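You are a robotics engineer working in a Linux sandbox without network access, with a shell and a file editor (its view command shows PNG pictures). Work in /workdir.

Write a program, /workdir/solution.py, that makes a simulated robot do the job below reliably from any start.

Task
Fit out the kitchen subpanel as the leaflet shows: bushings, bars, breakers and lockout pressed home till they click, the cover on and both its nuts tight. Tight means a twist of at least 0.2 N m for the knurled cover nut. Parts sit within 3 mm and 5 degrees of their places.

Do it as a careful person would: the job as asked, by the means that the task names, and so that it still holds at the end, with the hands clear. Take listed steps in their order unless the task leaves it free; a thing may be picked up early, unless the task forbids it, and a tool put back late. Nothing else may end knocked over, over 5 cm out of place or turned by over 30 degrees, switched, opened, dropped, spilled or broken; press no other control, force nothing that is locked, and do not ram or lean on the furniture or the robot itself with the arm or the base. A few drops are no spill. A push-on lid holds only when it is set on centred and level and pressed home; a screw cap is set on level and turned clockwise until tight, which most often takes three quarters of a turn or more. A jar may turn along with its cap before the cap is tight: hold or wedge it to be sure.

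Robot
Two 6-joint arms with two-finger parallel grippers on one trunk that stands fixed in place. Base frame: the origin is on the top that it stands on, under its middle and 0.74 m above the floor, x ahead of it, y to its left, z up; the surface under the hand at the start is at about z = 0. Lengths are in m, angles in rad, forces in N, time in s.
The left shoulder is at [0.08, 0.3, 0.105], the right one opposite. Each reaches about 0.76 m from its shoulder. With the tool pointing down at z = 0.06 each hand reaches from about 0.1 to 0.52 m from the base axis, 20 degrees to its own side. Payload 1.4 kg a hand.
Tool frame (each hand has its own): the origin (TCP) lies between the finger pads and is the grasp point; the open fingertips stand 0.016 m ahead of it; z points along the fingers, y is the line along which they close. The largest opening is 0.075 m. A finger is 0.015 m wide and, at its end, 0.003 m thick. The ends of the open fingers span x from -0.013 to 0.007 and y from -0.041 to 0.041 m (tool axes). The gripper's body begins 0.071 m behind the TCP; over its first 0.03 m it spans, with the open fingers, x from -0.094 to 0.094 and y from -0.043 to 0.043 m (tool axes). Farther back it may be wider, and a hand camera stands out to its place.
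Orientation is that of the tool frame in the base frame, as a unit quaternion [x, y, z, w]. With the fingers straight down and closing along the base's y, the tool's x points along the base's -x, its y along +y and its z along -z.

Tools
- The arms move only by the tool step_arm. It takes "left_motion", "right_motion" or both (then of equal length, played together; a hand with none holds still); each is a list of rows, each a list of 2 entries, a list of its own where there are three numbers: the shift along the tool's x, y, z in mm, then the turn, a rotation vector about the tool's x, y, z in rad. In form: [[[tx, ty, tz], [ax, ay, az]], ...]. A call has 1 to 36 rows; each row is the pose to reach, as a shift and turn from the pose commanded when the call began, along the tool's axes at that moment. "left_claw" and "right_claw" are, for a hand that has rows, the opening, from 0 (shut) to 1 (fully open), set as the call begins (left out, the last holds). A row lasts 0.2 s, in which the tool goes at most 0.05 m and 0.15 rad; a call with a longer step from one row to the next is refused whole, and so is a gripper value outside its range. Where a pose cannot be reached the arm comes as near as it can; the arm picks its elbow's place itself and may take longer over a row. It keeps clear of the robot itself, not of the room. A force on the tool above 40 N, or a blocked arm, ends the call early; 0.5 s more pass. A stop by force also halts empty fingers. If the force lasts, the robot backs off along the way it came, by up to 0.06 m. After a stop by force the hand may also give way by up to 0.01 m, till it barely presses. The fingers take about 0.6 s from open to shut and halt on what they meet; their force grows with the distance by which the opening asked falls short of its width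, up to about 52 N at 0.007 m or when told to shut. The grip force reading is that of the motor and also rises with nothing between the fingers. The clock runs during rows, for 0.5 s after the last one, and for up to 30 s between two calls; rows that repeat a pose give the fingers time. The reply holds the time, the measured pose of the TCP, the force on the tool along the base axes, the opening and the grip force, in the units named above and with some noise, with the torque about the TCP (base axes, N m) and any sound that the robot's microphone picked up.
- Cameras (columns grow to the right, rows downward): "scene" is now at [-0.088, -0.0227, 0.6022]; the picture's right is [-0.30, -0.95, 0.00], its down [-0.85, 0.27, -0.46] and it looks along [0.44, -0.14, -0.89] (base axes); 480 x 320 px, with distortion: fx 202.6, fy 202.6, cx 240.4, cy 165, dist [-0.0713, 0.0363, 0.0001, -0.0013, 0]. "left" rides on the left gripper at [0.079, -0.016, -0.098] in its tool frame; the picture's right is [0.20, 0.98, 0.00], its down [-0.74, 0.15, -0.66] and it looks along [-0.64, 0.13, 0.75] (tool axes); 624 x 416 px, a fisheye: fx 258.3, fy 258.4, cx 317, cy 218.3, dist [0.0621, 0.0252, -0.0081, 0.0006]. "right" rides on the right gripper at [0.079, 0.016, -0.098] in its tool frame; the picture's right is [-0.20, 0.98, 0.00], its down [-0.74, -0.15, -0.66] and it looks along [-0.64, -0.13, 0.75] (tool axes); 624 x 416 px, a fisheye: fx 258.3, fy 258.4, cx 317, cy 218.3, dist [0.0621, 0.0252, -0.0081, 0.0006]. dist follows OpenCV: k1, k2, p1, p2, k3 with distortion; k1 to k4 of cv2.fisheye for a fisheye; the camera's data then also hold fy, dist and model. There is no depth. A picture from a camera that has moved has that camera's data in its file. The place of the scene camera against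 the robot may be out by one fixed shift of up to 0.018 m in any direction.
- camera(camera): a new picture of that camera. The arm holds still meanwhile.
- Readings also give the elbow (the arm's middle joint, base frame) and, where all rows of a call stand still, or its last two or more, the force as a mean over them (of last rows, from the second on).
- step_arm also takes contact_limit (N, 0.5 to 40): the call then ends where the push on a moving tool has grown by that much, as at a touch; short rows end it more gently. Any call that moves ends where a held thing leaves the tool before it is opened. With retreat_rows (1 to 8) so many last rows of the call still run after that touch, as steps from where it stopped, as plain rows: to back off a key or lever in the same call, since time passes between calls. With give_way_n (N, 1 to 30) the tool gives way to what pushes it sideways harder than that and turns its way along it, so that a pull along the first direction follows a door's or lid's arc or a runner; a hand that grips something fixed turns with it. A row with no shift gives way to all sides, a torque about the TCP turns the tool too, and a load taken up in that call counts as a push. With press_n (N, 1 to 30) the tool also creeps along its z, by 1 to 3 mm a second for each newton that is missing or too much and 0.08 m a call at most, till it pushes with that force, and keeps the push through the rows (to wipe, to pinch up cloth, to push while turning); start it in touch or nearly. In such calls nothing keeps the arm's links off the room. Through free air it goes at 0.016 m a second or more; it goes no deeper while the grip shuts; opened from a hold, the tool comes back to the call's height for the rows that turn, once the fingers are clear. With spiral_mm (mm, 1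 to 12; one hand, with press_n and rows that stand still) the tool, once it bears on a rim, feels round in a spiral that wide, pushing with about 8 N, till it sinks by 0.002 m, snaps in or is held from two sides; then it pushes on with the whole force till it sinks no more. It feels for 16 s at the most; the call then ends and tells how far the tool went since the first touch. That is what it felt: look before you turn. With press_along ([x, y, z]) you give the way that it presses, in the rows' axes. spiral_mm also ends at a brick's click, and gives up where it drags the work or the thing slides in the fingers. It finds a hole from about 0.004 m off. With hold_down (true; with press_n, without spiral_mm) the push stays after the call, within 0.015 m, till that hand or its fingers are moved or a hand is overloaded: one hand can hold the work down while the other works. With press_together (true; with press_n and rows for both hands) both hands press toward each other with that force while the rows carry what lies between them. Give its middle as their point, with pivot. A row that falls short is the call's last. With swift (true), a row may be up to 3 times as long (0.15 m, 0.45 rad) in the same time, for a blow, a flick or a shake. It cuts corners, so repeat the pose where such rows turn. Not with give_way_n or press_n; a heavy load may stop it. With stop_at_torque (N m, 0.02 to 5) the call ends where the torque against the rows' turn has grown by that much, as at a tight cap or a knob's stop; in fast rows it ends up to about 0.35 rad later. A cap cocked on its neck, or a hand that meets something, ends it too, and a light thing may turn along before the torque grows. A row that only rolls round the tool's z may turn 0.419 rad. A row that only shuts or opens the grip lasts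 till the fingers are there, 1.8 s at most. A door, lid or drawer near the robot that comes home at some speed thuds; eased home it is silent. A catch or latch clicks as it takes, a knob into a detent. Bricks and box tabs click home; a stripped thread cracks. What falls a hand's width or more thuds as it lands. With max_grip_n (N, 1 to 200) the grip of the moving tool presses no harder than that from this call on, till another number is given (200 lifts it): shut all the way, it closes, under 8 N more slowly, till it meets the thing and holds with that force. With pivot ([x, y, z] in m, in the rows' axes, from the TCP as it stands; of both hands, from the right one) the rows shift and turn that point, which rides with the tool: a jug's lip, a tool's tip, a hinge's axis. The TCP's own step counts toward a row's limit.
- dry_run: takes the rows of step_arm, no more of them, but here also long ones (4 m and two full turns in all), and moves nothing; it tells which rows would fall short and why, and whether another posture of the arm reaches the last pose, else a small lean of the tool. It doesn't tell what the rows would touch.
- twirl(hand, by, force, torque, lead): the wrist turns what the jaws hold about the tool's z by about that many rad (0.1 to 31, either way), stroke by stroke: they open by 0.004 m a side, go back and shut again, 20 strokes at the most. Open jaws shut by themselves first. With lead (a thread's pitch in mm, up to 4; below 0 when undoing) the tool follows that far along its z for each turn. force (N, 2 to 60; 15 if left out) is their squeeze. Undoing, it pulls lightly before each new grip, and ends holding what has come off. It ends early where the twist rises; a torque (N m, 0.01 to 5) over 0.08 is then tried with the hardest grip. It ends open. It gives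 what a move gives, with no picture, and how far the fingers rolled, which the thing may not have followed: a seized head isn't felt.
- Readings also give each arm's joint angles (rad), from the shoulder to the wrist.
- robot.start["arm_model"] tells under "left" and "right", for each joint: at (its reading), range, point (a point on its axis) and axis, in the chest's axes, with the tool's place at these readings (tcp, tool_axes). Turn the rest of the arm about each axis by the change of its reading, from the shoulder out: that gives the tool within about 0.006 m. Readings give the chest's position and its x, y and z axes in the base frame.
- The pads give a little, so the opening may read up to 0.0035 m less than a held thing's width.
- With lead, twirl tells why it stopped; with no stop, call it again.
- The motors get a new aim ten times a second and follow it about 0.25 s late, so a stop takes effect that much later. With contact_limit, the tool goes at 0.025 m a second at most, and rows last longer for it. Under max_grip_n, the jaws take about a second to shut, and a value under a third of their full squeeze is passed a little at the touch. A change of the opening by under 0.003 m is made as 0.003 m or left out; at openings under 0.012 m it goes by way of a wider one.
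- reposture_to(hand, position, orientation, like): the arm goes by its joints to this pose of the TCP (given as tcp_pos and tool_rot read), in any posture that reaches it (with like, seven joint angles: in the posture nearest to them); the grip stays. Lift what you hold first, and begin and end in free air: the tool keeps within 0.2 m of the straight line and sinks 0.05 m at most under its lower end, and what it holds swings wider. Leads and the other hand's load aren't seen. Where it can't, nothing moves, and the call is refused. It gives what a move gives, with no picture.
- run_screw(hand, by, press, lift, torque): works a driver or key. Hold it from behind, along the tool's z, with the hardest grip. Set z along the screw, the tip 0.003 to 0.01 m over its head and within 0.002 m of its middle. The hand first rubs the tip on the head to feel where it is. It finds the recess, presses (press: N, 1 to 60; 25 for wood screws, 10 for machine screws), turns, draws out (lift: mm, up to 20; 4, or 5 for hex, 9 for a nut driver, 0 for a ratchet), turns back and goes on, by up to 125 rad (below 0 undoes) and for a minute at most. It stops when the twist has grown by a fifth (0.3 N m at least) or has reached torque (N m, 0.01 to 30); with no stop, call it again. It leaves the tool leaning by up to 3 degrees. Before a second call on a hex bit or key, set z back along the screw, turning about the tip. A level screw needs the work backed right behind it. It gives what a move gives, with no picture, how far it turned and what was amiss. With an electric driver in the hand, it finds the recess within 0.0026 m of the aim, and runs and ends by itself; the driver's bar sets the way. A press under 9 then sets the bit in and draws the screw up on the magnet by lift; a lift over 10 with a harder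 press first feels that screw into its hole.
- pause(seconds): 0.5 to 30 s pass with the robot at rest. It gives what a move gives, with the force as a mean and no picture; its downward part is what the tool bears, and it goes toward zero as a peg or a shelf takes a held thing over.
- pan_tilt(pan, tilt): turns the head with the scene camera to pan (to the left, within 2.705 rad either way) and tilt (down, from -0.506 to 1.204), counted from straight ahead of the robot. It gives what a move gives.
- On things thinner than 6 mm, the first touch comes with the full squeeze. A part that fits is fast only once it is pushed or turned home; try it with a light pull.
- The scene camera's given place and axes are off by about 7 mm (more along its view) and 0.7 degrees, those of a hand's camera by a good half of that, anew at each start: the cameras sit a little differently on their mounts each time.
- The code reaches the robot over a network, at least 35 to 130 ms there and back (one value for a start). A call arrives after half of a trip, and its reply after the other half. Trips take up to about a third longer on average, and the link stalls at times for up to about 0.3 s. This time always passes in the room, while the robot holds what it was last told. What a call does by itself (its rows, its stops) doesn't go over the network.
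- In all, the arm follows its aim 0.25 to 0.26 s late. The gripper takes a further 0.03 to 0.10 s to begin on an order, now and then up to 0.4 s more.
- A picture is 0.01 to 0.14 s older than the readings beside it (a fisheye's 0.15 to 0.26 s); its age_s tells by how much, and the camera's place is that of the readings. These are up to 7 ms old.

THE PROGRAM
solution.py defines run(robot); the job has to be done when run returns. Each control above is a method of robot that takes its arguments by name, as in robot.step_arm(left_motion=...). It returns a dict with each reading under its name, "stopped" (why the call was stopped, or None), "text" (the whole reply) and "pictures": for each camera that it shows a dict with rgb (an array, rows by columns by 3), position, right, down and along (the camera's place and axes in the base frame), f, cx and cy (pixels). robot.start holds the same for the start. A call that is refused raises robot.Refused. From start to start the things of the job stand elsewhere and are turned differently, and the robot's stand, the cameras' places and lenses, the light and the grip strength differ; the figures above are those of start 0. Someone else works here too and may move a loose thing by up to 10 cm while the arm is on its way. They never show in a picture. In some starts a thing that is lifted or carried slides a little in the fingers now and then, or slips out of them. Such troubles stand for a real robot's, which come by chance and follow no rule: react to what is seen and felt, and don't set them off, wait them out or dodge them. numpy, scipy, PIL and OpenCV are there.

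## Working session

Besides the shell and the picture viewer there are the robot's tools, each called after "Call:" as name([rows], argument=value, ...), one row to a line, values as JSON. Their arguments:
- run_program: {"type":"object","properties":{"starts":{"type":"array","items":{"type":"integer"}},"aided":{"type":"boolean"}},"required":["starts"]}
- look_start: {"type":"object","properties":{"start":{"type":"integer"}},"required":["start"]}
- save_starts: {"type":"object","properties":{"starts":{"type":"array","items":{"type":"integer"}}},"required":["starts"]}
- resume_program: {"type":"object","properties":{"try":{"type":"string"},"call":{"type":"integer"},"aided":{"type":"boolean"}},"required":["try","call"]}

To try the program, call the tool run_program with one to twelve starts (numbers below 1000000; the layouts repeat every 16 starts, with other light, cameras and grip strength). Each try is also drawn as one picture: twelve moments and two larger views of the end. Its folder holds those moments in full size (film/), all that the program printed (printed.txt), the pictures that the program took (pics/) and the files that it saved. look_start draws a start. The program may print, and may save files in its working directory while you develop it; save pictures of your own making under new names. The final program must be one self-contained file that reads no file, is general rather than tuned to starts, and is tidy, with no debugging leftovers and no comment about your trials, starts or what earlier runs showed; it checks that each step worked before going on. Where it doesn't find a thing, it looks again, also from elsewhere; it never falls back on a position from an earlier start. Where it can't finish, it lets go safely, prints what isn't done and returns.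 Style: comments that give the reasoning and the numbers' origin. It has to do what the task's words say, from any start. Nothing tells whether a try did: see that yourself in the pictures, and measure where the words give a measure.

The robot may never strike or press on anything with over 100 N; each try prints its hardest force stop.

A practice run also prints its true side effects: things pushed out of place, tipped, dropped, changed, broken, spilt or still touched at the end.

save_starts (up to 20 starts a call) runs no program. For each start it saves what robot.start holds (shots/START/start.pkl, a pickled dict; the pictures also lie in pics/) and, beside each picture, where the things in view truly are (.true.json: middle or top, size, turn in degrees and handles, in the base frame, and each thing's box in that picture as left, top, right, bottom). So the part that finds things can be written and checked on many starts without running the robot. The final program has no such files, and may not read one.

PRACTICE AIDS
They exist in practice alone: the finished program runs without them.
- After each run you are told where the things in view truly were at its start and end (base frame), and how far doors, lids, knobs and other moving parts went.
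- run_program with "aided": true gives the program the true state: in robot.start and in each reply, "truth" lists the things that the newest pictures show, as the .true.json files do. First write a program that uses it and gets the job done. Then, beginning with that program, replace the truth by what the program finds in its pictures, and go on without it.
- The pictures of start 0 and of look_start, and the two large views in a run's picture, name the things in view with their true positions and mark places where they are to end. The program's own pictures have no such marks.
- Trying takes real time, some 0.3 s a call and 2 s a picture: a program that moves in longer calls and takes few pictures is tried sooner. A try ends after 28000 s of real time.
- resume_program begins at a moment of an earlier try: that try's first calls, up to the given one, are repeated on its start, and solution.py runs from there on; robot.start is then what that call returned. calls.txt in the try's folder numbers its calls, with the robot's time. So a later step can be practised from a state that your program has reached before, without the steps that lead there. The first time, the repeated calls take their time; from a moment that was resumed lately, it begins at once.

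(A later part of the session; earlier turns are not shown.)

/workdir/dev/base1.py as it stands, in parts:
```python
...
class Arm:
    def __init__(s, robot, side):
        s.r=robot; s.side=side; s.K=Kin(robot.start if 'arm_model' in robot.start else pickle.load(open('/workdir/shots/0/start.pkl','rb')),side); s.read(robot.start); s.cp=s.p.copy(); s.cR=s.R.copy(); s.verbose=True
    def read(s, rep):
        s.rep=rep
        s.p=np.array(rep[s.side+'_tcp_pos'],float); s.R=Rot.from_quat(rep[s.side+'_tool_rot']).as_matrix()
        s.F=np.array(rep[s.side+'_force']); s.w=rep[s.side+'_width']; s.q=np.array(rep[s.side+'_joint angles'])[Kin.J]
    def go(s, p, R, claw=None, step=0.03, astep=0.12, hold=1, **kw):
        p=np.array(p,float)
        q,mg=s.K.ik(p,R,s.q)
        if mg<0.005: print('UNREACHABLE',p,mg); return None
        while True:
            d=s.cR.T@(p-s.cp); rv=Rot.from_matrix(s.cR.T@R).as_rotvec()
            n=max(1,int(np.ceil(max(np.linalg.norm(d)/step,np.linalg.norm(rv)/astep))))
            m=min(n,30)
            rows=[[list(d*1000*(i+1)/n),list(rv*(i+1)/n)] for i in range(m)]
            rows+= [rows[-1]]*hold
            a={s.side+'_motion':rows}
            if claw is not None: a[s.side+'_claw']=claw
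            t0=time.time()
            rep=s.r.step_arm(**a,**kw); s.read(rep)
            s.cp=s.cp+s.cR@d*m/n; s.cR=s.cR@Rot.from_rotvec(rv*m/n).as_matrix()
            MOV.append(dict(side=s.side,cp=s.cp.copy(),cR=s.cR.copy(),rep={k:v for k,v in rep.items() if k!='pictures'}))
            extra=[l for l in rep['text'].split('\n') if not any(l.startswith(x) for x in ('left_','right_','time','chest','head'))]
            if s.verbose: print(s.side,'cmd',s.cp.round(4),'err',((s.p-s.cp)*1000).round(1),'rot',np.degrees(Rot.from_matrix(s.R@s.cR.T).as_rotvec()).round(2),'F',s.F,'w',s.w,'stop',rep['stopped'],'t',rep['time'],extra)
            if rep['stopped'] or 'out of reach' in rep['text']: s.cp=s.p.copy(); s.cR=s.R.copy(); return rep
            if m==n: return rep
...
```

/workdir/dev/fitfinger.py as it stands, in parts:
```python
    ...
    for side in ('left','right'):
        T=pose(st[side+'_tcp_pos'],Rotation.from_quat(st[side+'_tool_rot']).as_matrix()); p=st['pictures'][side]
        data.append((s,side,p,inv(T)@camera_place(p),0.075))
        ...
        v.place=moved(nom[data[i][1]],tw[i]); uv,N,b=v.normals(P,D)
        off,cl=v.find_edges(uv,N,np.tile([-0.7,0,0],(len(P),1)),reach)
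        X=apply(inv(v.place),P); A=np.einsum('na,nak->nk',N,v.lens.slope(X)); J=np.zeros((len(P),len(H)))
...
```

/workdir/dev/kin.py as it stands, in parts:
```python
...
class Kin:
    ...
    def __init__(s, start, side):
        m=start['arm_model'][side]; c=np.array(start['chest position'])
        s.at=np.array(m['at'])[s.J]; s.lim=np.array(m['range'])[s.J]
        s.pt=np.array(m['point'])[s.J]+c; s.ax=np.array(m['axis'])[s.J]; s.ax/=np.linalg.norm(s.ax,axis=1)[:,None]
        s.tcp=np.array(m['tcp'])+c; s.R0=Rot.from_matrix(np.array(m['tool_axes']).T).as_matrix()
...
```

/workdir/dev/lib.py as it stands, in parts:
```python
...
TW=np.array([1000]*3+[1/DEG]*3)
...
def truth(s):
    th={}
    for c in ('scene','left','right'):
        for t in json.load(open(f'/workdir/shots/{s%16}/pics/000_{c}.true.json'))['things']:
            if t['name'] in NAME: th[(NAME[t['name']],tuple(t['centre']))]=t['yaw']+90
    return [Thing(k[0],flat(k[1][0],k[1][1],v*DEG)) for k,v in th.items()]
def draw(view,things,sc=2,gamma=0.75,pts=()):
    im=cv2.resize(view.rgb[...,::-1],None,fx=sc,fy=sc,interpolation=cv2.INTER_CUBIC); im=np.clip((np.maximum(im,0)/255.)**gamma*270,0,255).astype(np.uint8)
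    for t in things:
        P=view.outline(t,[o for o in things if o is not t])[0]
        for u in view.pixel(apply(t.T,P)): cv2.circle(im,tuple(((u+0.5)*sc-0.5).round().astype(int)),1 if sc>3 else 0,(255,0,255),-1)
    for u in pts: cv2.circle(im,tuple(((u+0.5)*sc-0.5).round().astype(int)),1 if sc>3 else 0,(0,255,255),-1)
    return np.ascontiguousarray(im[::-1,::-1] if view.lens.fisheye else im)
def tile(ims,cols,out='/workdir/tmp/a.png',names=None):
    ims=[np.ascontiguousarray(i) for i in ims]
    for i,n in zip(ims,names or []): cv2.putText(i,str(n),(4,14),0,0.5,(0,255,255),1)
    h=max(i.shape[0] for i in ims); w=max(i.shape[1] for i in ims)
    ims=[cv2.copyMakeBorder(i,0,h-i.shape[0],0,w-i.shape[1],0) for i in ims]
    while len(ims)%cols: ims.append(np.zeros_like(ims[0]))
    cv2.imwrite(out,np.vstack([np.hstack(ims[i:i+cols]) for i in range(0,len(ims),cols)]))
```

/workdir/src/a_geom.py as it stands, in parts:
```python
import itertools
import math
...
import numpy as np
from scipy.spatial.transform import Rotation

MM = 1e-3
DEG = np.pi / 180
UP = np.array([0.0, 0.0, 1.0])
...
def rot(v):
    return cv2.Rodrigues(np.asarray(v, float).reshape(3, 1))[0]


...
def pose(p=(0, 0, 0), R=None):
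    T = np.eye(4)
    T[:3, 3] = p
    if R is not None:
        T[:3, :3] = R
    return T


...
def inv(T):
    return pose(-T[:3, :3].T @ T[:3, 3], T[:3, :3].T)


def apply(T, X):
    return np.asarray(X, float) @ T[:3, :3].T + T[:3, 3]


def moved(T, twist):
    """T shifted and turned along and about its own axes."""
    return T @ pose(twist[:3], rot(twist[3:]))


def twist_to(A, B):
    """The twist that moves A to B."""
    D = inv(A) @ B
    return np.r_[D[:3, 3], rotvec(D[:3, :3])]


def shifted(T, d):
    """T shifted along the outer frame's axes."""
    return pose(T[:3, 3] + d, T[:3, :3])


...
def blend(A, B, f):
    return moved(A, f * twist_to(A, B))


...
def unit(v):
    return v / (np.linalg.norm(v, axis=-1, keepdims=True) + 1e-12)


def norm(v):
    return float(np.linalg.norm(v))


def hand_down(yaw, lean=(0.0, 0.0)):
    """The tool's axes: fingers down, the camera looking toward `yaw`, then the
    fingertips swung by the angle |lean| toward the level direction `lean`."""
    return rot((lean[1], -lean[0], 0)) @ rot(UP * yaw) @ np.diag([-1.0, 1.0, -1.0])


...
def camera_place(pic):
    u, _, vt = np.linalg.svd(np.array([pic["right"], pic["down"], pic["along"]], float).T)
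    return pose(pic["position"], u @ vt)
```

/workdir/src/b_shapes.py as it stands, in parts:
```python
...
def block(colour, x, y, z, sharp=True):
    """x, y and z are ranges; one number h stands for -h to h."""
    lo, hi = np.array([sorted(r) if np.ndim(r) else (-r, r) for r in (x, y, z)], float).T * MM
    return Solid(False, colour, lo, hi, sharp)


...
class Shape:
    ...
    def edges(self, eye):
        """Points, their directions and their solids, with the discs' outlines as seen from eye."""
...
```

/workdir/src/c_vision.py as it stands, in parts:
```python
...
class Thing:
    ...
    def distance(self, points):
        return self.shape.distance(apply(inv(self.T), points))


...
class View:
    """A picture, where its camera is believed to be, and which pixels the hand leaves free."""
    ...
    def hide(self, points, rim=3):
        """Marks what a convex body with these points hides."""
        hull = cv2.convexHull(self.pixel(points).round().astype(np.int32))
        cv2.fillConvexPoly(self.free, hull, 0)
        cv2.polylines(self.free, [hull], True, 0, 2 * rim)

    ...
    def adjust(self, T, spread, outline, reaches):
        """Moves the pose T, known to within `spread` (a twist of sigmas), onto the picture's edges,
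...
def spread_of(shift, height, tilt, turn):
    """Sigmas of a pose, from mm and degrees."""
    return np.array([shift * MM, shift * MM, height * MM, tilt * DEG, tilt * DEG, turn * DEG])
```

View /workdir/tmp/a.png

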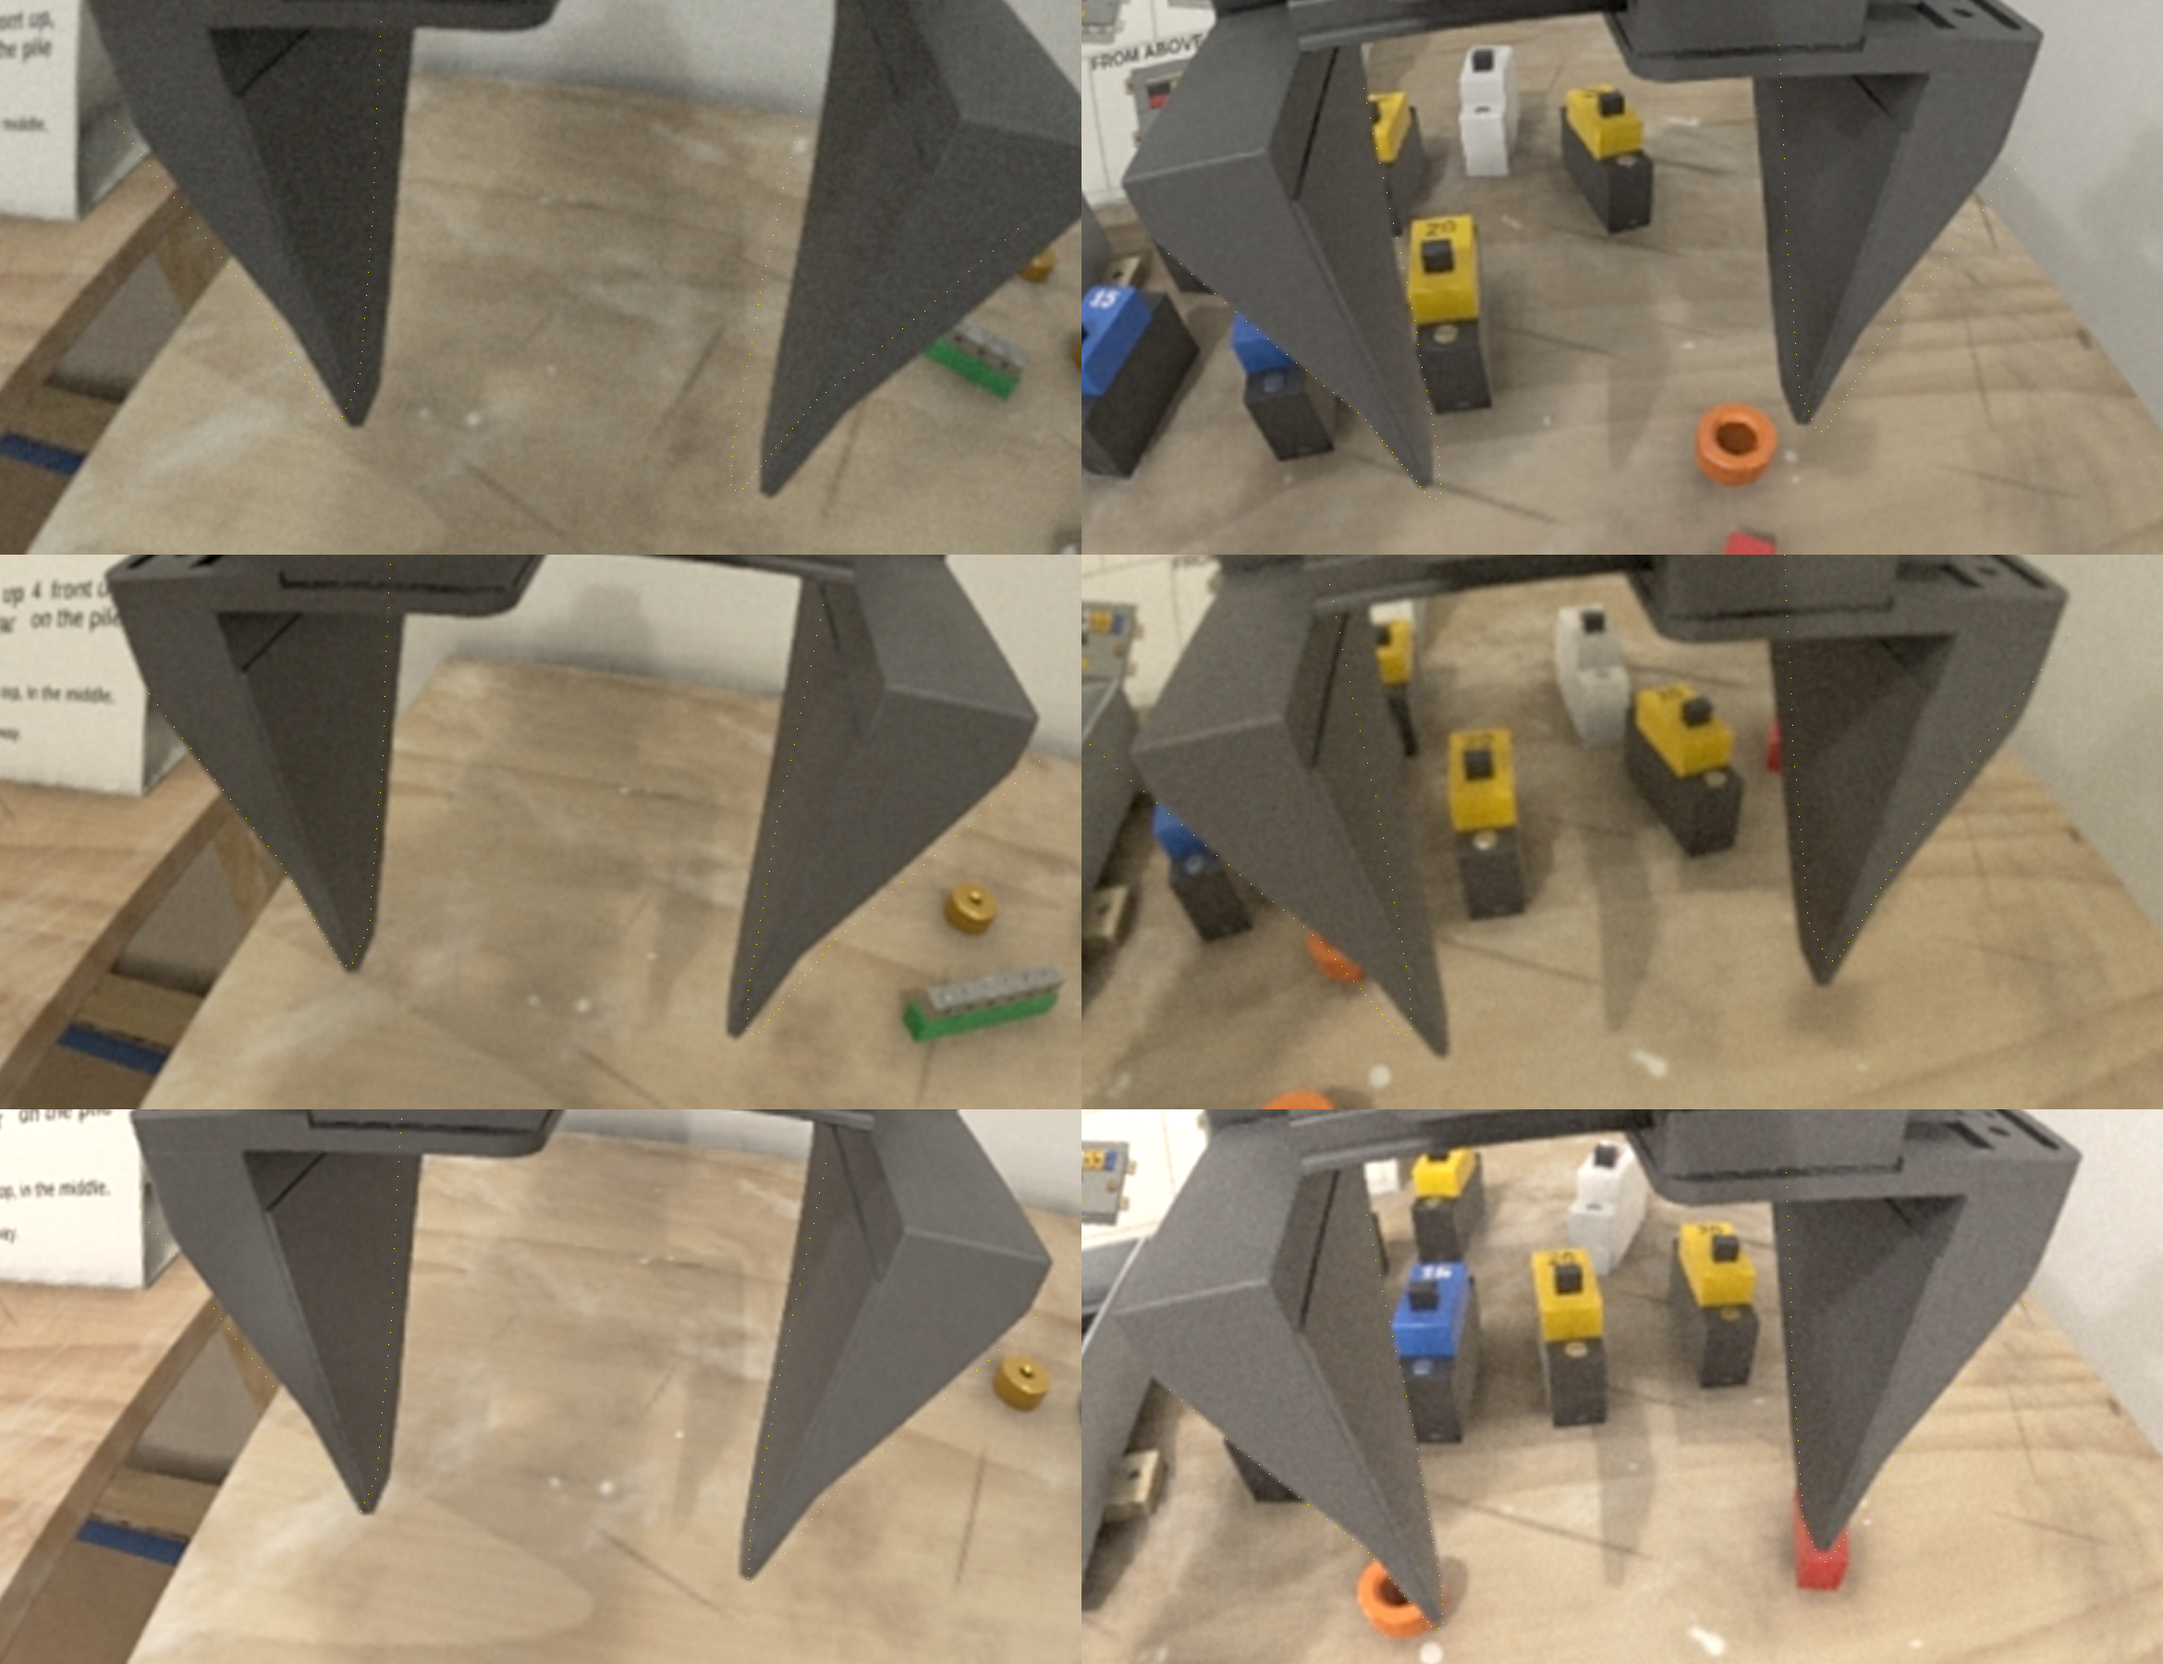

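```bash
cd /workdir; sed -i 's/np.tile(\[-0.7,0,0\]/np.tile([0.7,0,0]/' dev/fitfinger.py; python dev/fitfinger.py
```

```text
{'left': (array([ 78.618, -16.364, -97.347]), array([-0.6  , -0.488,  1.304])), 'right': (array([ 78.697,  16.35 , -97.633]), array([-0.515, -0.633,  1.689]))}
0 0.06 0.0
1 0.34 0.11
2 0.5 0.22
3 0.55 0.29
4 0.59 0.31
5 0.76 0.48
6 0.82 0.46
7 0.85 0.5
8 0.86 0.54
{'zt': np.float64(14.82), 'yo0': np.float64(2.27), 'yo1': np.float64(7.07), 'zk': np.float64(-11.67), 'yo2': np.float64(23.39), 'zc': np.float64(-50.78), 'xb0': np.float64(-4.79), 'xb1': np.float64(-27.46), 'xb2': np.float64(-64.42), 'yi2': np.float64(3.24), 'xf': np.float64(7.0), 'yi0': np.float64(-0.4), 'yi1': np.float64(0.34)}
(0, 'left') [-2.418  3.992  3.938] [-0.001 -0.109  0.196] 0.96
(0, 'right') [ 4.82  -1.488 -5.574] [ 0.023 -0.044 -0.202] 0.74
(1, 'left') [ 4.15  -1.441 -2.925] [-0.079  0.05   0.126] 0.96
(1, 'right') [ 1.598  1.181 -4.842] [-0.029  0.056  0.379] 0.76
(2, 'left') [ 7.08   1.353 -2.735] [ 0.105 -0.072 -0.075] 0.97
(2, 'right') [-1.737 -0.084 -4.747] [0.278 0.088 0.05 ] 0.74
(3, 'left') [ 6.784 -1.665 -5.503] [-0.078  0.38  -0.185] 0.92
(3, 'right') [ 4.767 -4.229 -4.05 ] [-0.137 -0.061 -0.3  ] 0.82
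(4, 'left') [-3.27   3.882  3.046] [ 0.004  0.29  -0.091] 0.96
(4, 'right') [ 5.134  0.72  -5.151] [0.09  0.323 0.419] 0.77
(5, 'left') [-5.309 -4.899  1.841] [ 0.19  -0.062  0.255] 0.96
(5, 'right') [-2.371 -1.012 -0.254] [-0.064  0.187  0.145] 0.79
(6, 'left') [-2.101  2.8    2.701] [-0.35  0.01 -0.02] 0.92
(6, 'right') [ 3.756 -1.094 -2.436] [-0.528  0.058  0.103] 0.86
(7, 'left') [-1.59  -3.133 11.12 ] [ 0.205  0.091 -0.527] 0.96
(7, 'right') [ 2.875 -1.235  0.2  ] [ 0.146  0.096 -0.078] 0.78
(8, 'left') [ 3.76   0.641 -2.852] [0.209 0.099 0.034] 0.96
(8, 'right') [1.132 0.093 2.693] [ 0.04  -0.048  0.089] 0.63
(9, 'left') [ 4.836 -1.372 -0.343] [-0.003  0.115 -0.212] 0.98
(9, 'right') [ 3.11   1.613 -0.287] [ 0.246  0.526 -0.01 ] 0.54
(10, 'left') [ 2.374  0.808 -0.096] [0.11  0.08  0.164] 0.96
(10, 'right') [ 2.615  2.26  -3.619] [-0.158  0.186  0.152] 0.76
(11, 'left') [4.528 1.873 1.519] [-0.187  0.017  0.082] 0.97
(11, 'right') [ 1.539 -3.629  1.032] [ 0.264 -0.18   0.038] 0.82
(12, 'left') [ 6.009  2.069 -2.278] [0.07  0.219 0.118] 0.96
(12, 'right') [1.445 3.158 1.501] [-0.089  0.106 -0.196] 0.84
(13, 'left') [-2.965  3.89   1.704] [ 0.448  0.253 -0.182] 0.94
(13, 'right') [ 2.153 -0.991  1.944] [ 0.046 -0.238 -0.104] 0.79
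(14, 'left') [-2.55  -1.305  3.792] [-0.107  0.021 -0.656] 0.98
(14, 'right') [-0.067 -0.938  1.168] [-0.128 -0.123 -0.323] 0.85
(15, 'left') [-9.5    3.623  6.602] [ 0.053 -0.263 -0.04 ] 0.97
(15, 'right') [-1.301  2.741  3.109] [-0.17   0.088 -0.267] 0.76
```

View /workdir/tmp/a.png

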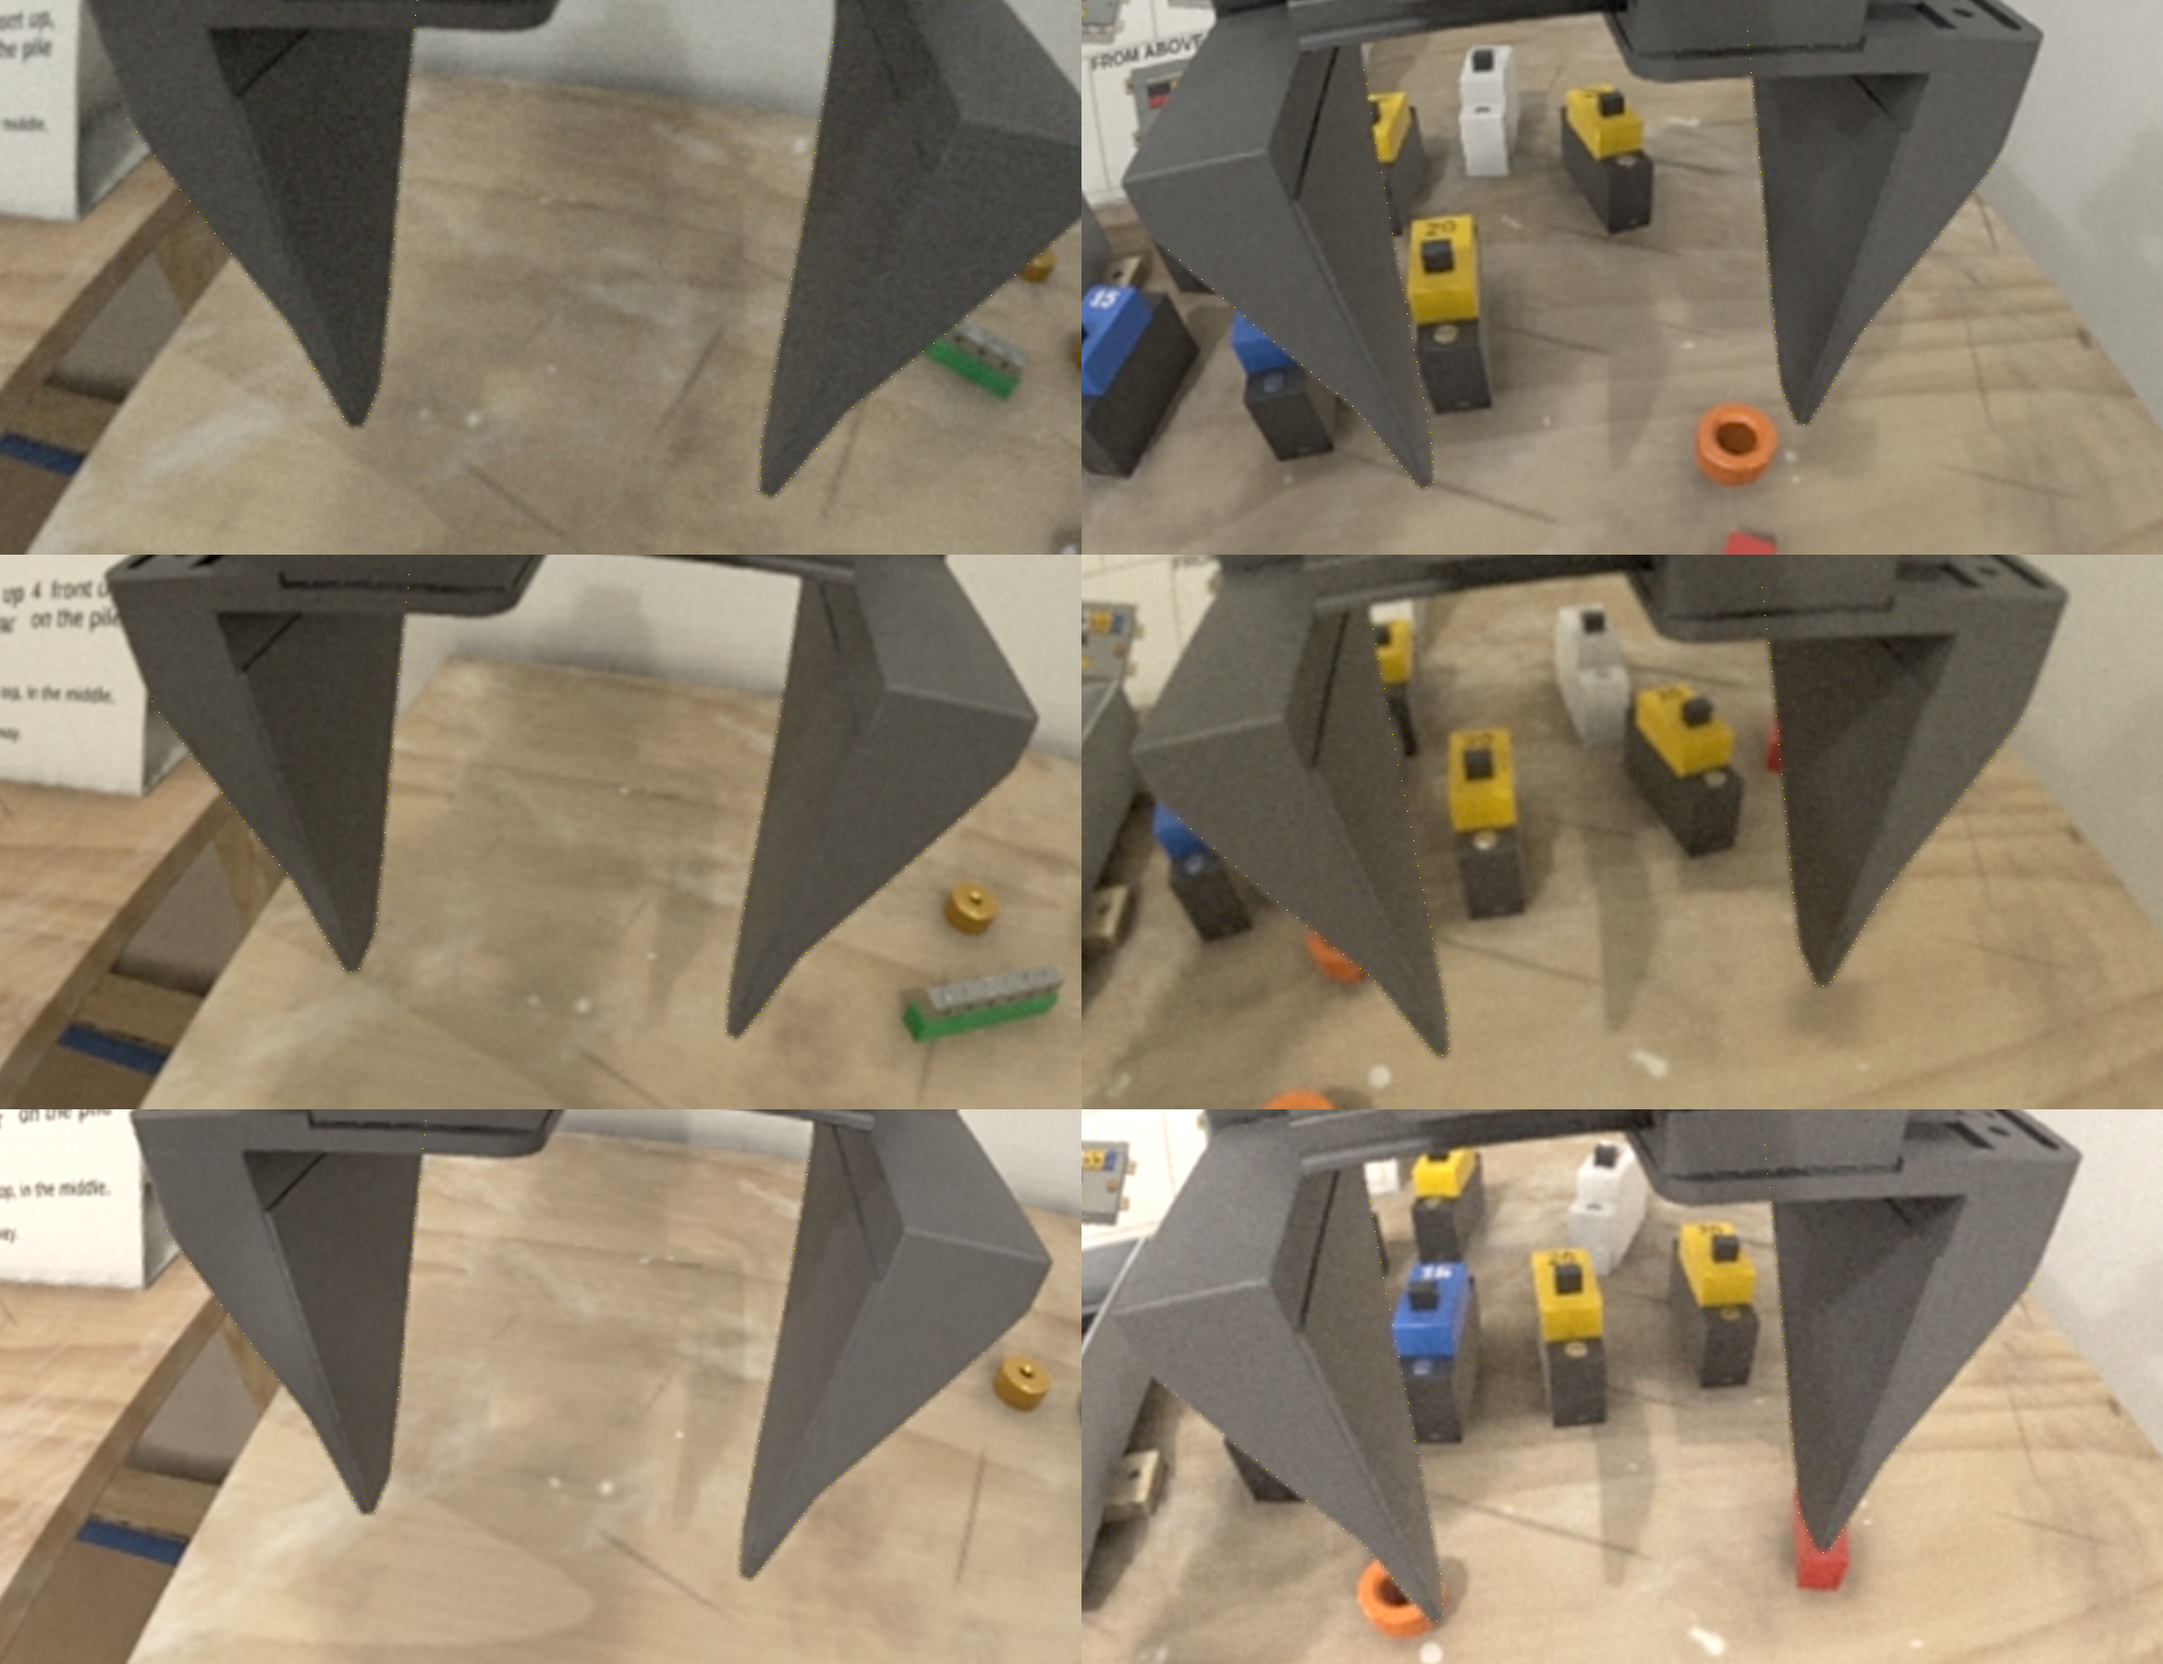

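```bash
cd /workdir; cat > src/d_body.py <<'E'


# ----------------------------------------------------------------------------
# The robot's body: where an arm is for given joint angles, and what room it needs.
# ----------------------------------------------------------------------------

class Chain:
    """One arm's kinematics in closed form.  The six angles are: swing about the base, rise of the
    upper arm, bend of the elbow, bend of the wrist, sideways lean and roll of the tool."""

    def __init__(self, model, chest):
        used = [0, 1, 3, 4, 5, 6]  # the model's third joint is fixed
        point, axis = np.array(model["point"])[used] + chest, np.array(model["axis"])[used]
        tool = pose(np.array(model["tcp"]) + chest, Rotation.from_matrix(np.array(model["tool_axes"]).T).as_matrix())
        wrist = point[5] + axis[5] * (axis[5] @ (point[4] - point[5]))  # where the last two axes meet
        self.base, self.wrist = point[0] * (1, 1, 0), apply(inv(tool), wrist)
        out = unit((wrist - self.base) * (1, 1, 0))
        in_plane = np.c_[(np.vstack([point[1:4], wrist]) - self.base) @ out, np.r_[point[1:4, 2], wrist[2]]]
        self.shoulder, self.links = in_plane[0], np.linalg.norm(np.diff(in_plane, axis=0), axis=1)
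        rising = np.cross(out, UP)
        sense = np.sign((axis * [UP, rising, rising, rising, out, -tool[:3, 2]]).sum(1))
        ends = self.solve(tool) + (sense * (np.array(model["range"])[used].T - np.array(model["at"])[used]))
        self.low, self.high = ends.min(0), ends.max(0)

    def solve(self, T):
        """The angles for a tool pose.  Beyond reach the elbow's angle passes its limit."""
        x, y, z = T[:3, :3] @ self.wrist + T[:3, 3] - self.base
        swing = math.atan2(y, x)
        M = rot(-swing * UP) @ T[:3, :3] * (-1, 1, -1)
        lean, side, roll = math.atan2(-M[0, 2], M[2, 2]), -math.asin(np.clip(M[1, 2], -1, 1)), math.atan2(M[1, 0], M[1, 1])
        a, b, c = self.links
        r, h = math.hypot(x, y) - c * math.sin(lean) - self.shoulder[0], z + c * math.cos(lean) - self.shoulder[1]
        cosine = (r * r + h * h - a * a - b * b) / (2 * a * b)
        elbow = -math.acos(max(cosine, -1)) if cosine < 1 else cosine - 1
        rise = math.atan2(h, r) - math.atan2(b * math.sin(elbow), a + b * math.cos(elbow))
        return np.array([swing, rise, elbow, lean - rise - elbow, side, roll])

    def bones(self, q):
        """The shoulder, elbow, wrist joint and wrist centre."""
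        slopes = np.cumsum(q[1:4]) - (0, 0, np.pi / 2)
        r = self.shoulder[0] + np.cumsum(np.r_[0, self.links * np.cos(slopes)])
        z = self.shoulder[1] + np.cumsum(np.r_[0, self.links * np.sin(slopes)])
        return self.base + np.c_[r * math.cos(q[0]), r * math.sin(q[0]), z]

    def tool(self, q):
        R = rot(UP * q[0]) @ rot((0, -q[1:4].sum(), 0)) @ rot((q[4], 0, 0)) @ hand_down(q[5])
        return pose(self.bones(q)[3] - R @ self.wrist, R)

    def slack(self, q):
        """How far the nearest joint is from its limit.  A nearly straight elbow counts as a limit too."""
        return min((q - self.low).min(), (self.high - q).min(), -0.3 - q[2])

    def spheres(self, q):
        """The forearm and the wrist motor, which sticks out ahead: rows of centre and radius."""
        _, elbow, joint, wrist = self.bones(q)
        lean = q[1:4].sum()
        ahead = np.array([math.cos(q[0]) * math.cos(lean), math.sin(q[0]) * math.cos(lean), math.sin(lean)])
        centres = np.vstack([np.linspace(elbow, joint, 7), wrist + np.outer((0, 0.035, 0.07), ahead)])
        return np.c_[centres, np.full(len(centres), 0.043)]


FULL_OPENING = 0.075
TIP = 16 * MM  # the fingertips stand this far ahead of the TCP

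# A finger's cross-sections in tool axes (mm), measured from its outline in the hand cameras:
# z, back edge x, front edge x, and its inner and outer face counted outward from the pad.
FINGER = np.array([(15.3, -4.8, 7, 0, 2.3), (-11.0, -27.3, 7, 0, 7.1), (-50.3, -64.4, 7, 3.2, 23.4),
                   (-71.0, -85.0, 7, 3.2, 30.0)]) * MM


def finger_piece(k, spacing):
    """Points on the skin of the left-hand finger, shut, between two of its cross-sections."""
    points = []
    for z, back, front, inner, outer in np.linspace(FINGER[k], FINGER[k + 1], 2 + int((FINGER[k, 0] - FINGER[k + 1, 0]) / spacing)):
        xs, ys = np.linspace(back, front, 2 + int((front - back) / spacing)), np.linspace(inner, outer, 2 + int((outer - inner) / spacing))
        points += [(x, y, z) for x in xs for y in ys if x in (xs[0], xs[-1]) or y in (ys[0], ys[-1])]
    return np.array(points)


FINGER_PIECES = [finger_piece(0, 4 * MM), finger_piece(1, 6 * MM), finger_piece(2, 12 * MM)]
# The slide that carries the fingers, from the figures given for the gripper's body.
SLIDE = np.array(list(itertools.product(np.linspace(-0.085, 0, 6), np.linspace(-0.06, 0.06, 7), [-0.083])))


def finger_points(opening):
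    return [(piece + (0, opening / 2, 0)) * (1, side, 1) for side in (-1, 1) for piece in FINGER_PIECES]


def finger_outline(opening):
    """Points and directions round the fingers' ends, as their own camera sees them."""
    z, back, front, inner, outer = FINGER[:3].T
    loop = np.vstack([np.c_[front, outer, z][::-1], [(front[0], 0, z[0])], np.c_[back, inner, z]])
    points, directions = [], []
    for side in (-1, 1):
        corners = (loop + (0, opening / 2, 0)) * (1, side, 1)
        for a, b, n, part in zip(corners, corners[1:], (20, 14, 1, 5, 14, 10), (1, 1, 1, 1, 1, 0.6)):
            points.append(a + np.outer((np.arange(n) + 0.5) / n * part, b - a))
            directions.append(np.tile(side * unit(b - a), (n, 1)))
    return np.vstack(points), np.vstack(directions)


def hand_spheres(opening, camera):
    """The hand in tool axes as rows of centre and radius: fingers, slide, motor, camera and its stick."""
    groups = [(np.vstack(finger_points(opening)), 0.0), (SLIDE, 0.013),
              (np.array([(-0.044, 0, z) for z in (-0.11, -0.14)]), 0.04),
              (camera[None, :3, 3] - 0.008 * camera[:3, 2], 0.021),
              (np.linspace(camera[:3, 3] - 0.03 * camera[:3, 2], (-0.03, 0, -0.13), 5), 0.012)]
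    return np.vstack([np.c_[centres, np.full(len(centres), r)] for centres, r in groups])


def placed(T, spheres):
    return np.c_[apply(T, spheres[:, :3]), spheres[:, 3]]


def clearance(spheres, things, enough=0.03):
    """The least distance from the spheres to the things, up to `enough`."""
    least = enough
    for thing in things:
        local = apply(inv(thing.T), spheres[:, :3])
        near = (np.abs(local - thing.shape.middle) - thing.shape.half).max(1) - spheres[:, 3] < least
        if near.any():
            least = min(least, (thing.shape.distance(local[near]) - spheres[near, 3]).min())
    return least


class Calibration:
    """What lies between an arm's readings and where it truly is.  It is fitted to sightings of the
    box, which is screwed to the bench, and of the arm's own fingers."""

    # Sigmas before any sighting.  The cameras' are those given; the joints' cover the stated 2 to 6 degrees.
    SPREAD = np.r_[np.full(6, 2.5 * DEG),         # each joint's offset
                   np.full(4, 1.5 * DEG),         # four joints' sag under the arm's weight
                   spread_of(20, 1, 1, 1)[:3],    # the base's shift against where the box is taken to be
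                   spread_of(5, 5, 0.4, 0.4)]     # the camera's shift and turn on its mount
    UNEXPLAINED = spread_of(0.5, 0.5, 0.15, 0.15)  # what this model leaves over in one sighting

    def __init__(self, chain, camera):
        self.chain, self.given_camera = chain, camera
        self.values = np.zeros(len(self.SPREAD))
        self.sightings, self.fingers = [], None

    def _error(self, q, values):
        rise, slope, lean = np.cumsum(q[1:4])
        levers = (0, math.cos(rise) + math.cos(slope) - 1, math.cos(slope) + math.sin(lean) / 2 - 1,
                  math.sin(lean) * math.cos(q[4]), math.sin(q[4]) * math.cos(lean), 0)
        return values[:6] + np.r_[0, values[6:10], 0] * levers

    def tool(self, q, values=None):
        """Where the tool is when the joints read q."""
        values = self.values if values is None else values
        return shifted(self.chain.tool(q + self._error(q, values)), values[10:13])

    def solve(self, T):
        """What the joints read when the tool is at T."""
        true = self.chain.solve(shifted(T, -self.values[10:13]))
        return true - self._error(true - self._error(true, self.values), self.values)

    def camera(self, values=None):
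        """The camera in tool axes."""
        return moved(self.given_camera, (self.values if values is None else values)[13:])

    def note_box(self, q, view, fit):
        """Keeps one sighting: the box as the camera saw it with the joints at q."""
        seen = inv(view.place) @ fit.T
        self.sightings.append((q, seen, self._weight(seen, fit.information, self.UNEXPLAINED)))

    def note_fingers(self, view, fit):
        seen = inv(view.place) @ fit.T
        self.fingers = (seen, self._weight(seen, fit.information, self.UNEXPLAINED / 3))

    @staticmethod
    def _weight(seen, information, noise):
        """Turns a twist at the camera into errors of unit size."""
        R, p = seen[:3, :3], seen[:3, 3]
        to_camera = np.block([[R, np.cross(p, R.T).T], [np.zeros((3, 3)), R]])
        covariance = to_camera @ np.linalg.inv(information + np.eye(6)) @ to_camera.T + np.diag(noise ** 2)
        return np.linalg.inv(np.linalg.cholesky(covariance))

    def refit(self, box):
        def errors(values):
            camera = self.camera(values)
            rows = [w @ twist_to(self.tool(q, values) @ camera, box @ inv(seen)) for q, seen, w in self.sightings[-40:]]
            rows = [row / (1 + row @ row / 20) ** 0.25 for row in rows]  # a bad sighting must not pull hard
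            if self.fingers:
                rows.append(self.fingers[1] @ twist_to(camera, inv(self.fingers[0])))
            return np.concatenate(rows + [values / self.SPREAD])

        self.values = least_squares(errors, self.values, x_scale=self.SPREAD, method="lm", ftol=1e-3).x
E
cat > src/e_arm.py <<'E'


# ----------------------------------------------------------------------------
# Moving an arm.  All poses here are true poses; the calibration turns them into readings.
# ----------------------------------------------------------------------------

class Trouble(Exception):
    """A step didn't go as planned.  The job looks again and retries."""


def ramp(rows):
    """Fractions of a way that would take `rows` rows at full speed, begun and ended gently."""
    for n in itertools.count(1):
        steps = np.minimum(np.minimum(np.arange(n), np.arange(n)[::-1]) + 0.7, 2.5) / 2.5
        if steps.sum() >= rows:
            return np.cumsum(steps) / steps.sum()


class Arm:
    ROW_SHIFT, ROW_TURN = 0.04, 0.13  # a little under what one row may do

    def __init__(self, robot, side):
        self.robot, self.side, start = robot, side, robot.start
        self.chain = Chain(start["arm_model"][side], np.array(start["chest position"]))
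        self.take(start)
        self.aim = self.reading  # the pose last commanded, from which rows are counted
        self.calibration = Calibration(self.chain, inv(self.reading) @ camera_place(start["pictures"][side]))
        self.bias = np.zeros(6)  # added to the joints' aims against their friction
        self.held = None         # the thing in the fingers, in tool axes

    def take(self, reply):
        turn = Rotation.from_quat(reply[self.side + "_tool_rot"]).as_matrix()
        self.reading = pose(reply[self.side + "_tcp_pos"], turn)
        self.q = self.chain.solve(self.reading)
        self.opening, self.force = reply[self.side + "_width"], np.array(reply[self.side + "_force"])
        self.reply = reply

    @property
    def T(self):
        return self.calibration.tool(self.q)

    def solve(self, T):
        return self.calibration.solve(T)

    def slack(self, T):
        return self.chain.slack(self.solve(T))

    def look(self):
        pic = self.robot.camera(camera=self.side)["pictures"][self.side]
        view = self.view_of(pic)
        dev_picture(self, pic, view)  #DEV
        return view

    def view_of(self, pic):
        view = View(pic, self.T @ self.calibration.camera())
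        for points in finger_points(self.opening) + [np.vstack([SLIDE + (0.01, 0, 0.018), SLIDE - (0, 0, 0.04)])]:
            view.hide(apply(self.T, points))
        return view

    def find_fingers(self, view):
        """Measures how the camera sits by the dark outline of the empty fingers."""
        P, D = finger_outline(self.opening)
        view = copy.copy(view)
        view.place = self.calibration.given_camera

        def outline(T):
            normals = view.normals(apply(T, P), D @ T[:3, :3].T)[1]
            return P, normals, np.tile((0.7, 0.0, 0.0), (len(P), 1)), np.ones(len(P))

        fits = [view.adjust(pose(np.array(shift) * MM), spread_of(6, 6, 0.4, 0.4), outline, (16, 10, 6, 4, 2, 2))
                for shift in ((0, 0, 0), (5, 0, 0), (-5, 0, 0), (0, 5, 0), (0, -5, 0))]
        return view, max(fits, key=lambda fit: fit.share)

    def play(self, joints, opening=None, **options):
        """Runs through rows of joint angles.  Returns why it was stopped, or None."""
        if any(self.chain.slack(q) < 0 for q in joints):
            raise Trouble("the way is out of reach")
        for first in range(0, len(joints), 36):
            poses = [self.chain.tool(q) for q in joints[first:first + 36]]
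            twists = [twist_to(self.aim, T) for T in poses]
            arguments = {self.side + "_motion": [[list(t[:3] / MM), list(t[3:])] for t in twists], **options}
            if opening is not None:
                arguments[self.side + "_claw"] = float(np.clip(opening / FULL_OPENING, 0, 1))
            self.take(self.robot.step_arm(**arguments))
            self.aim = poses[-1]
            dev_move(self, arguments)  #DEV
            if self.reply["stopped"] or "out of reach" in self.reply["text"]:
                self.aim, self.bias = self.reading, np.zeros(6)
                return self.reply["stopped"] or "out of reach"
        return None

    def rows_through(self, waypoints, pace=1.0):
        """Rows from the present aim through joint angles, slowing at each."""
        rows, a = [], self.chain.solve(self.aim)
        for b in waypoints:
            poses = [self.chain.tool(q) for q in np.linspace(a, b, 7)]
            steps = np.array([twist_to(A, B) for A, B in zip(poses, poses[1:])]) * 6
            shift, turn = np.linalg.norm(steps[:, :3], axis=1).max(), np.linalg.norm(steps[:, 3:], axis=1).max()
            rows += [a + f * (b - a) for f in ramp(max(shift / self.ROW_SHIFT / pace, turn / self.ROW_TURN))]
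            a = b
        return rows

    def rows_to(self, T, pace=0.4):
        """Rows along the straight line to a pose."""
        start = self.calibration.tool(self.chain.solve(self.aim) - self.bias)
        way = twist_to(start, T)
        rows = max(norm(way[:3]) / self.ROW_SHIFT / pace, norm(way[3:]) / self.ROW_TURN)
        return [self.solve(blend(start, T, f)) + self.bias for f in ramp(rows)]

    def free_move(self, rows, opening=None, rest=1):
        """A move that should touch nothing."""
        stopped = self.play(rows + rows[-1:] * rest, opening)
        if stopped:
            raise Trouble(f"the {self.side} arm was stopped: {stopped}")
        if np.abs(self.chain.solve(self.aim) - self.q).max() > 0.025:  # more than friction leaves
            self.aim = self.reading

    def follow(self, waypoints, opening=None, pace=1.0):
        self.bias = np.zeros(6)
        self.free_move(self.rows_through(waypoints, pace), opening)

    def line(self, T, opening=None, pace=0.4, rest=1):
        self.free_move(self.rows_to(T, pace), opening, rest)

    def settle(self, T, point=(0, 0, 0), within=0.7 * MM):
        """Friction leaves the joints a few mrad short, so their aims are nudged until the given
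        point of the tool stands where it should.  Height matters less than place."""
        for _ in range(4):
            off = (apply(T, point) - apply(self.T, point)) * (1, 1, 0.6)
            if norm(off) < within and norm(twist_to(self.T, T)[3:]) < 0.7 * DEG:
                break
            self.bias = np.clip(self.bias + 0.8 * (self.solve(T) - self.q), -0.02, 0.02)
            self.line(T, rest=0)

    def grip(self, opening, rows=4):
        """Opens or shuts the fingers where the hand stands."""
        return self.play([self.chain.solve(self.aim)] * rows, opening)

    def spheres(self, q, hand):
        """The whole arm at the joint angles q, given the hand's spheres in tool axes."""
        return np.vstack([placed(self.calibration.tool(q), hand), self.chain.spheres(q)])

    def hand(self, opening=None, held=None):
        """The hand's spheres, with those of a thing in it."""
        hand = hand_spheres(self.opening if opening is None else opening, self.calibration.camera())
        if held is None:
            return hand
        points = apply(held.T, held.shape.edges(UP)[0][::2])
        return np.vstack([hand, np.c_[points, np.zeros(len(points))]])
E
sed -i 's/^import itertools$/import copy\nimport itertools/; s/^from scipy.spatial.transform import Rotation$/from scipy.optimize import least_squares\nfrom scipy.spatial.transform import Rotation/' src/a_geom.py
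cat > dev/t1.py <<'E'
exec(open('/workdir/dev/lib.py').read())
class R: start=start(0)
for side in ('left','right'):
    a=Arm(R,side); c=a.chain; print(c.base,c.wrist,c.shoulder,c.links,'\n',c.low,c.high,a.q,twist_to(c.tool(a.q),a.reading)*TW)
    M=[m for m in pickle.load(open('/workdir/runs/005_start0/mov.pkl','rb')) if m['side']==side] if os.path.exists('/workdir/runs/005_start0/mov.pkl') else []
    for e in [e for e in pickle.load(open('/workdir/runs/005_start0/log.pkl','rb')) if e['side']==side][::5]:
        q=c.solve(pose(e['p'],e['R'])); print(q-a.q, e['q']-np.array(R.start[side+'_joint angles'])[[0,1,3,4,5,6]])
    t=time.time()
    for i in range(100): c.solve(a.reading)
    print((time.time()-t)*10,'ms'); t=time.time()
    for i in range(100): c.tool(a.q)
    print((time.time()-t)*10,'ms',len(a.hand()))
    v,f=a.find_fingers(a.view_of(R.start['pictures'][side])); a.calibration.note_fingers(v,f); a.calibration.refit(None); print(f.share,(a.calibration.camera()-a.calibration.given_camera)[:3,3]*1000)
ims=[]
for s in (0,7,15):
  R.start=start(s)
  for side in ('left','right'):
    a=Arm(R,side); v,f=a.find_fingers(a.view_of(R.start['pictures'][side])); a.calibration.note_fingers(v,f); a.calibration.refit(None)
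    v=a.view_of(R.start['pictures'][side]); v.rgb[...,2]+=60*(v.free==0); ims.append(draw(v,truth(s),1))
tile(ims,3)
print(ramp(0.1),ramp(1),ramp(3),ramp(8))
E
python dev/t1.py
```

```text
[0.06 0.3  0.  ] [-0.044  0.    -0.166] [0.02  0.105] [0.264 0.252 0.074] 
 [-3.019 -0.489 -2.814 -0.205 -1.536 -2.06 ] [2.583 3.107 0.205 2.866 1.536 2.059] [-0.005  1.138 -1.029 -0.107 -0.006  0.009] [ 0.  0.  0. -0. -0. -0.]
[-0.281  0.081 -0.055 -0.031  0.001  0.271] [ 0.279 -0.082  0.058  0.03   0.     0.27 ]
[-0.512 -0.146  0.009  0.53   0.044  0.094] [ 0.512  0.145 -0.003 -0.532  0.043  0.092]
[-0.359  0.061 -0.024  0.361 -0.007 -0.041] [ 0.358 -0.061  0.026 -0.361 -0.007 -0.042]
0.019698143005371094 ms
0.06838083267211914 ms 802
0.9765625 [-2.355  3.166  4.033]
[ 0.06 -0.3   0.  ] [-0.044  0.    -0.166] [0.02  0.105] [0.264 0.252 0.074] 
 [-2.583 -0.489 -2.815 -0.205 -1.536 -2.06 ] [3.02  3.107 0.205 2.867 1.536 2.059] [-0.93   1.526 -1.516 -0.006 -0.005  0.924] [ 0.  0.  0. -0.  0.  0.]
[ 0.086 -0.09   0.172 -0.081  0.004 -0.076] [ 0.084  0.089 -0.171  0.08  -0.003  0.075]
[ 0.134  0.436 -0.694  0.55   0.104 -0.686] [ 0.133 -0.436  0.694 -0.552 -0.105  0.684]
[ 0.557 -0.21   0.161  0.053  0.008  0.359] [ 0.557  0.212 -0.163 -0.054 -0.009 -0.358]
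[ 0.496 -0.73   0.94   0.218 -0.14  -1.234] [ 0.494  0.732 -0.941 -0.218  0.14   1.234]
[ 1.363 -0.638  0.677 -0.033 -0.003 -1.338] [ 1.36   0.639 -0.679  0.033  0.002  1.337]
[ 1.593 -0.319  0.402  0.048  0.148 -0.09 ] [ 1.592  0.322 -0.403 -0.047 -0.147  0.089]
[ 1.226 -0.288  0.423 -0.135 -0.    -1.212] [ 1.224  0.288 -0.424  0.134  0.     1.211]
0.019774436950683594 ms
0.06854772567749023 ms 802
0.765625 [ 5.894 -0.573 -5.569]
[1.] [0.226 0.774 1.   ] [0.071 0.245 0.5   0.755 0.929 1.   ] [0.031 0.108 0.22  0.332 0.444 0.556 0.668 0.78  0.892 0.969 1.   ]
```

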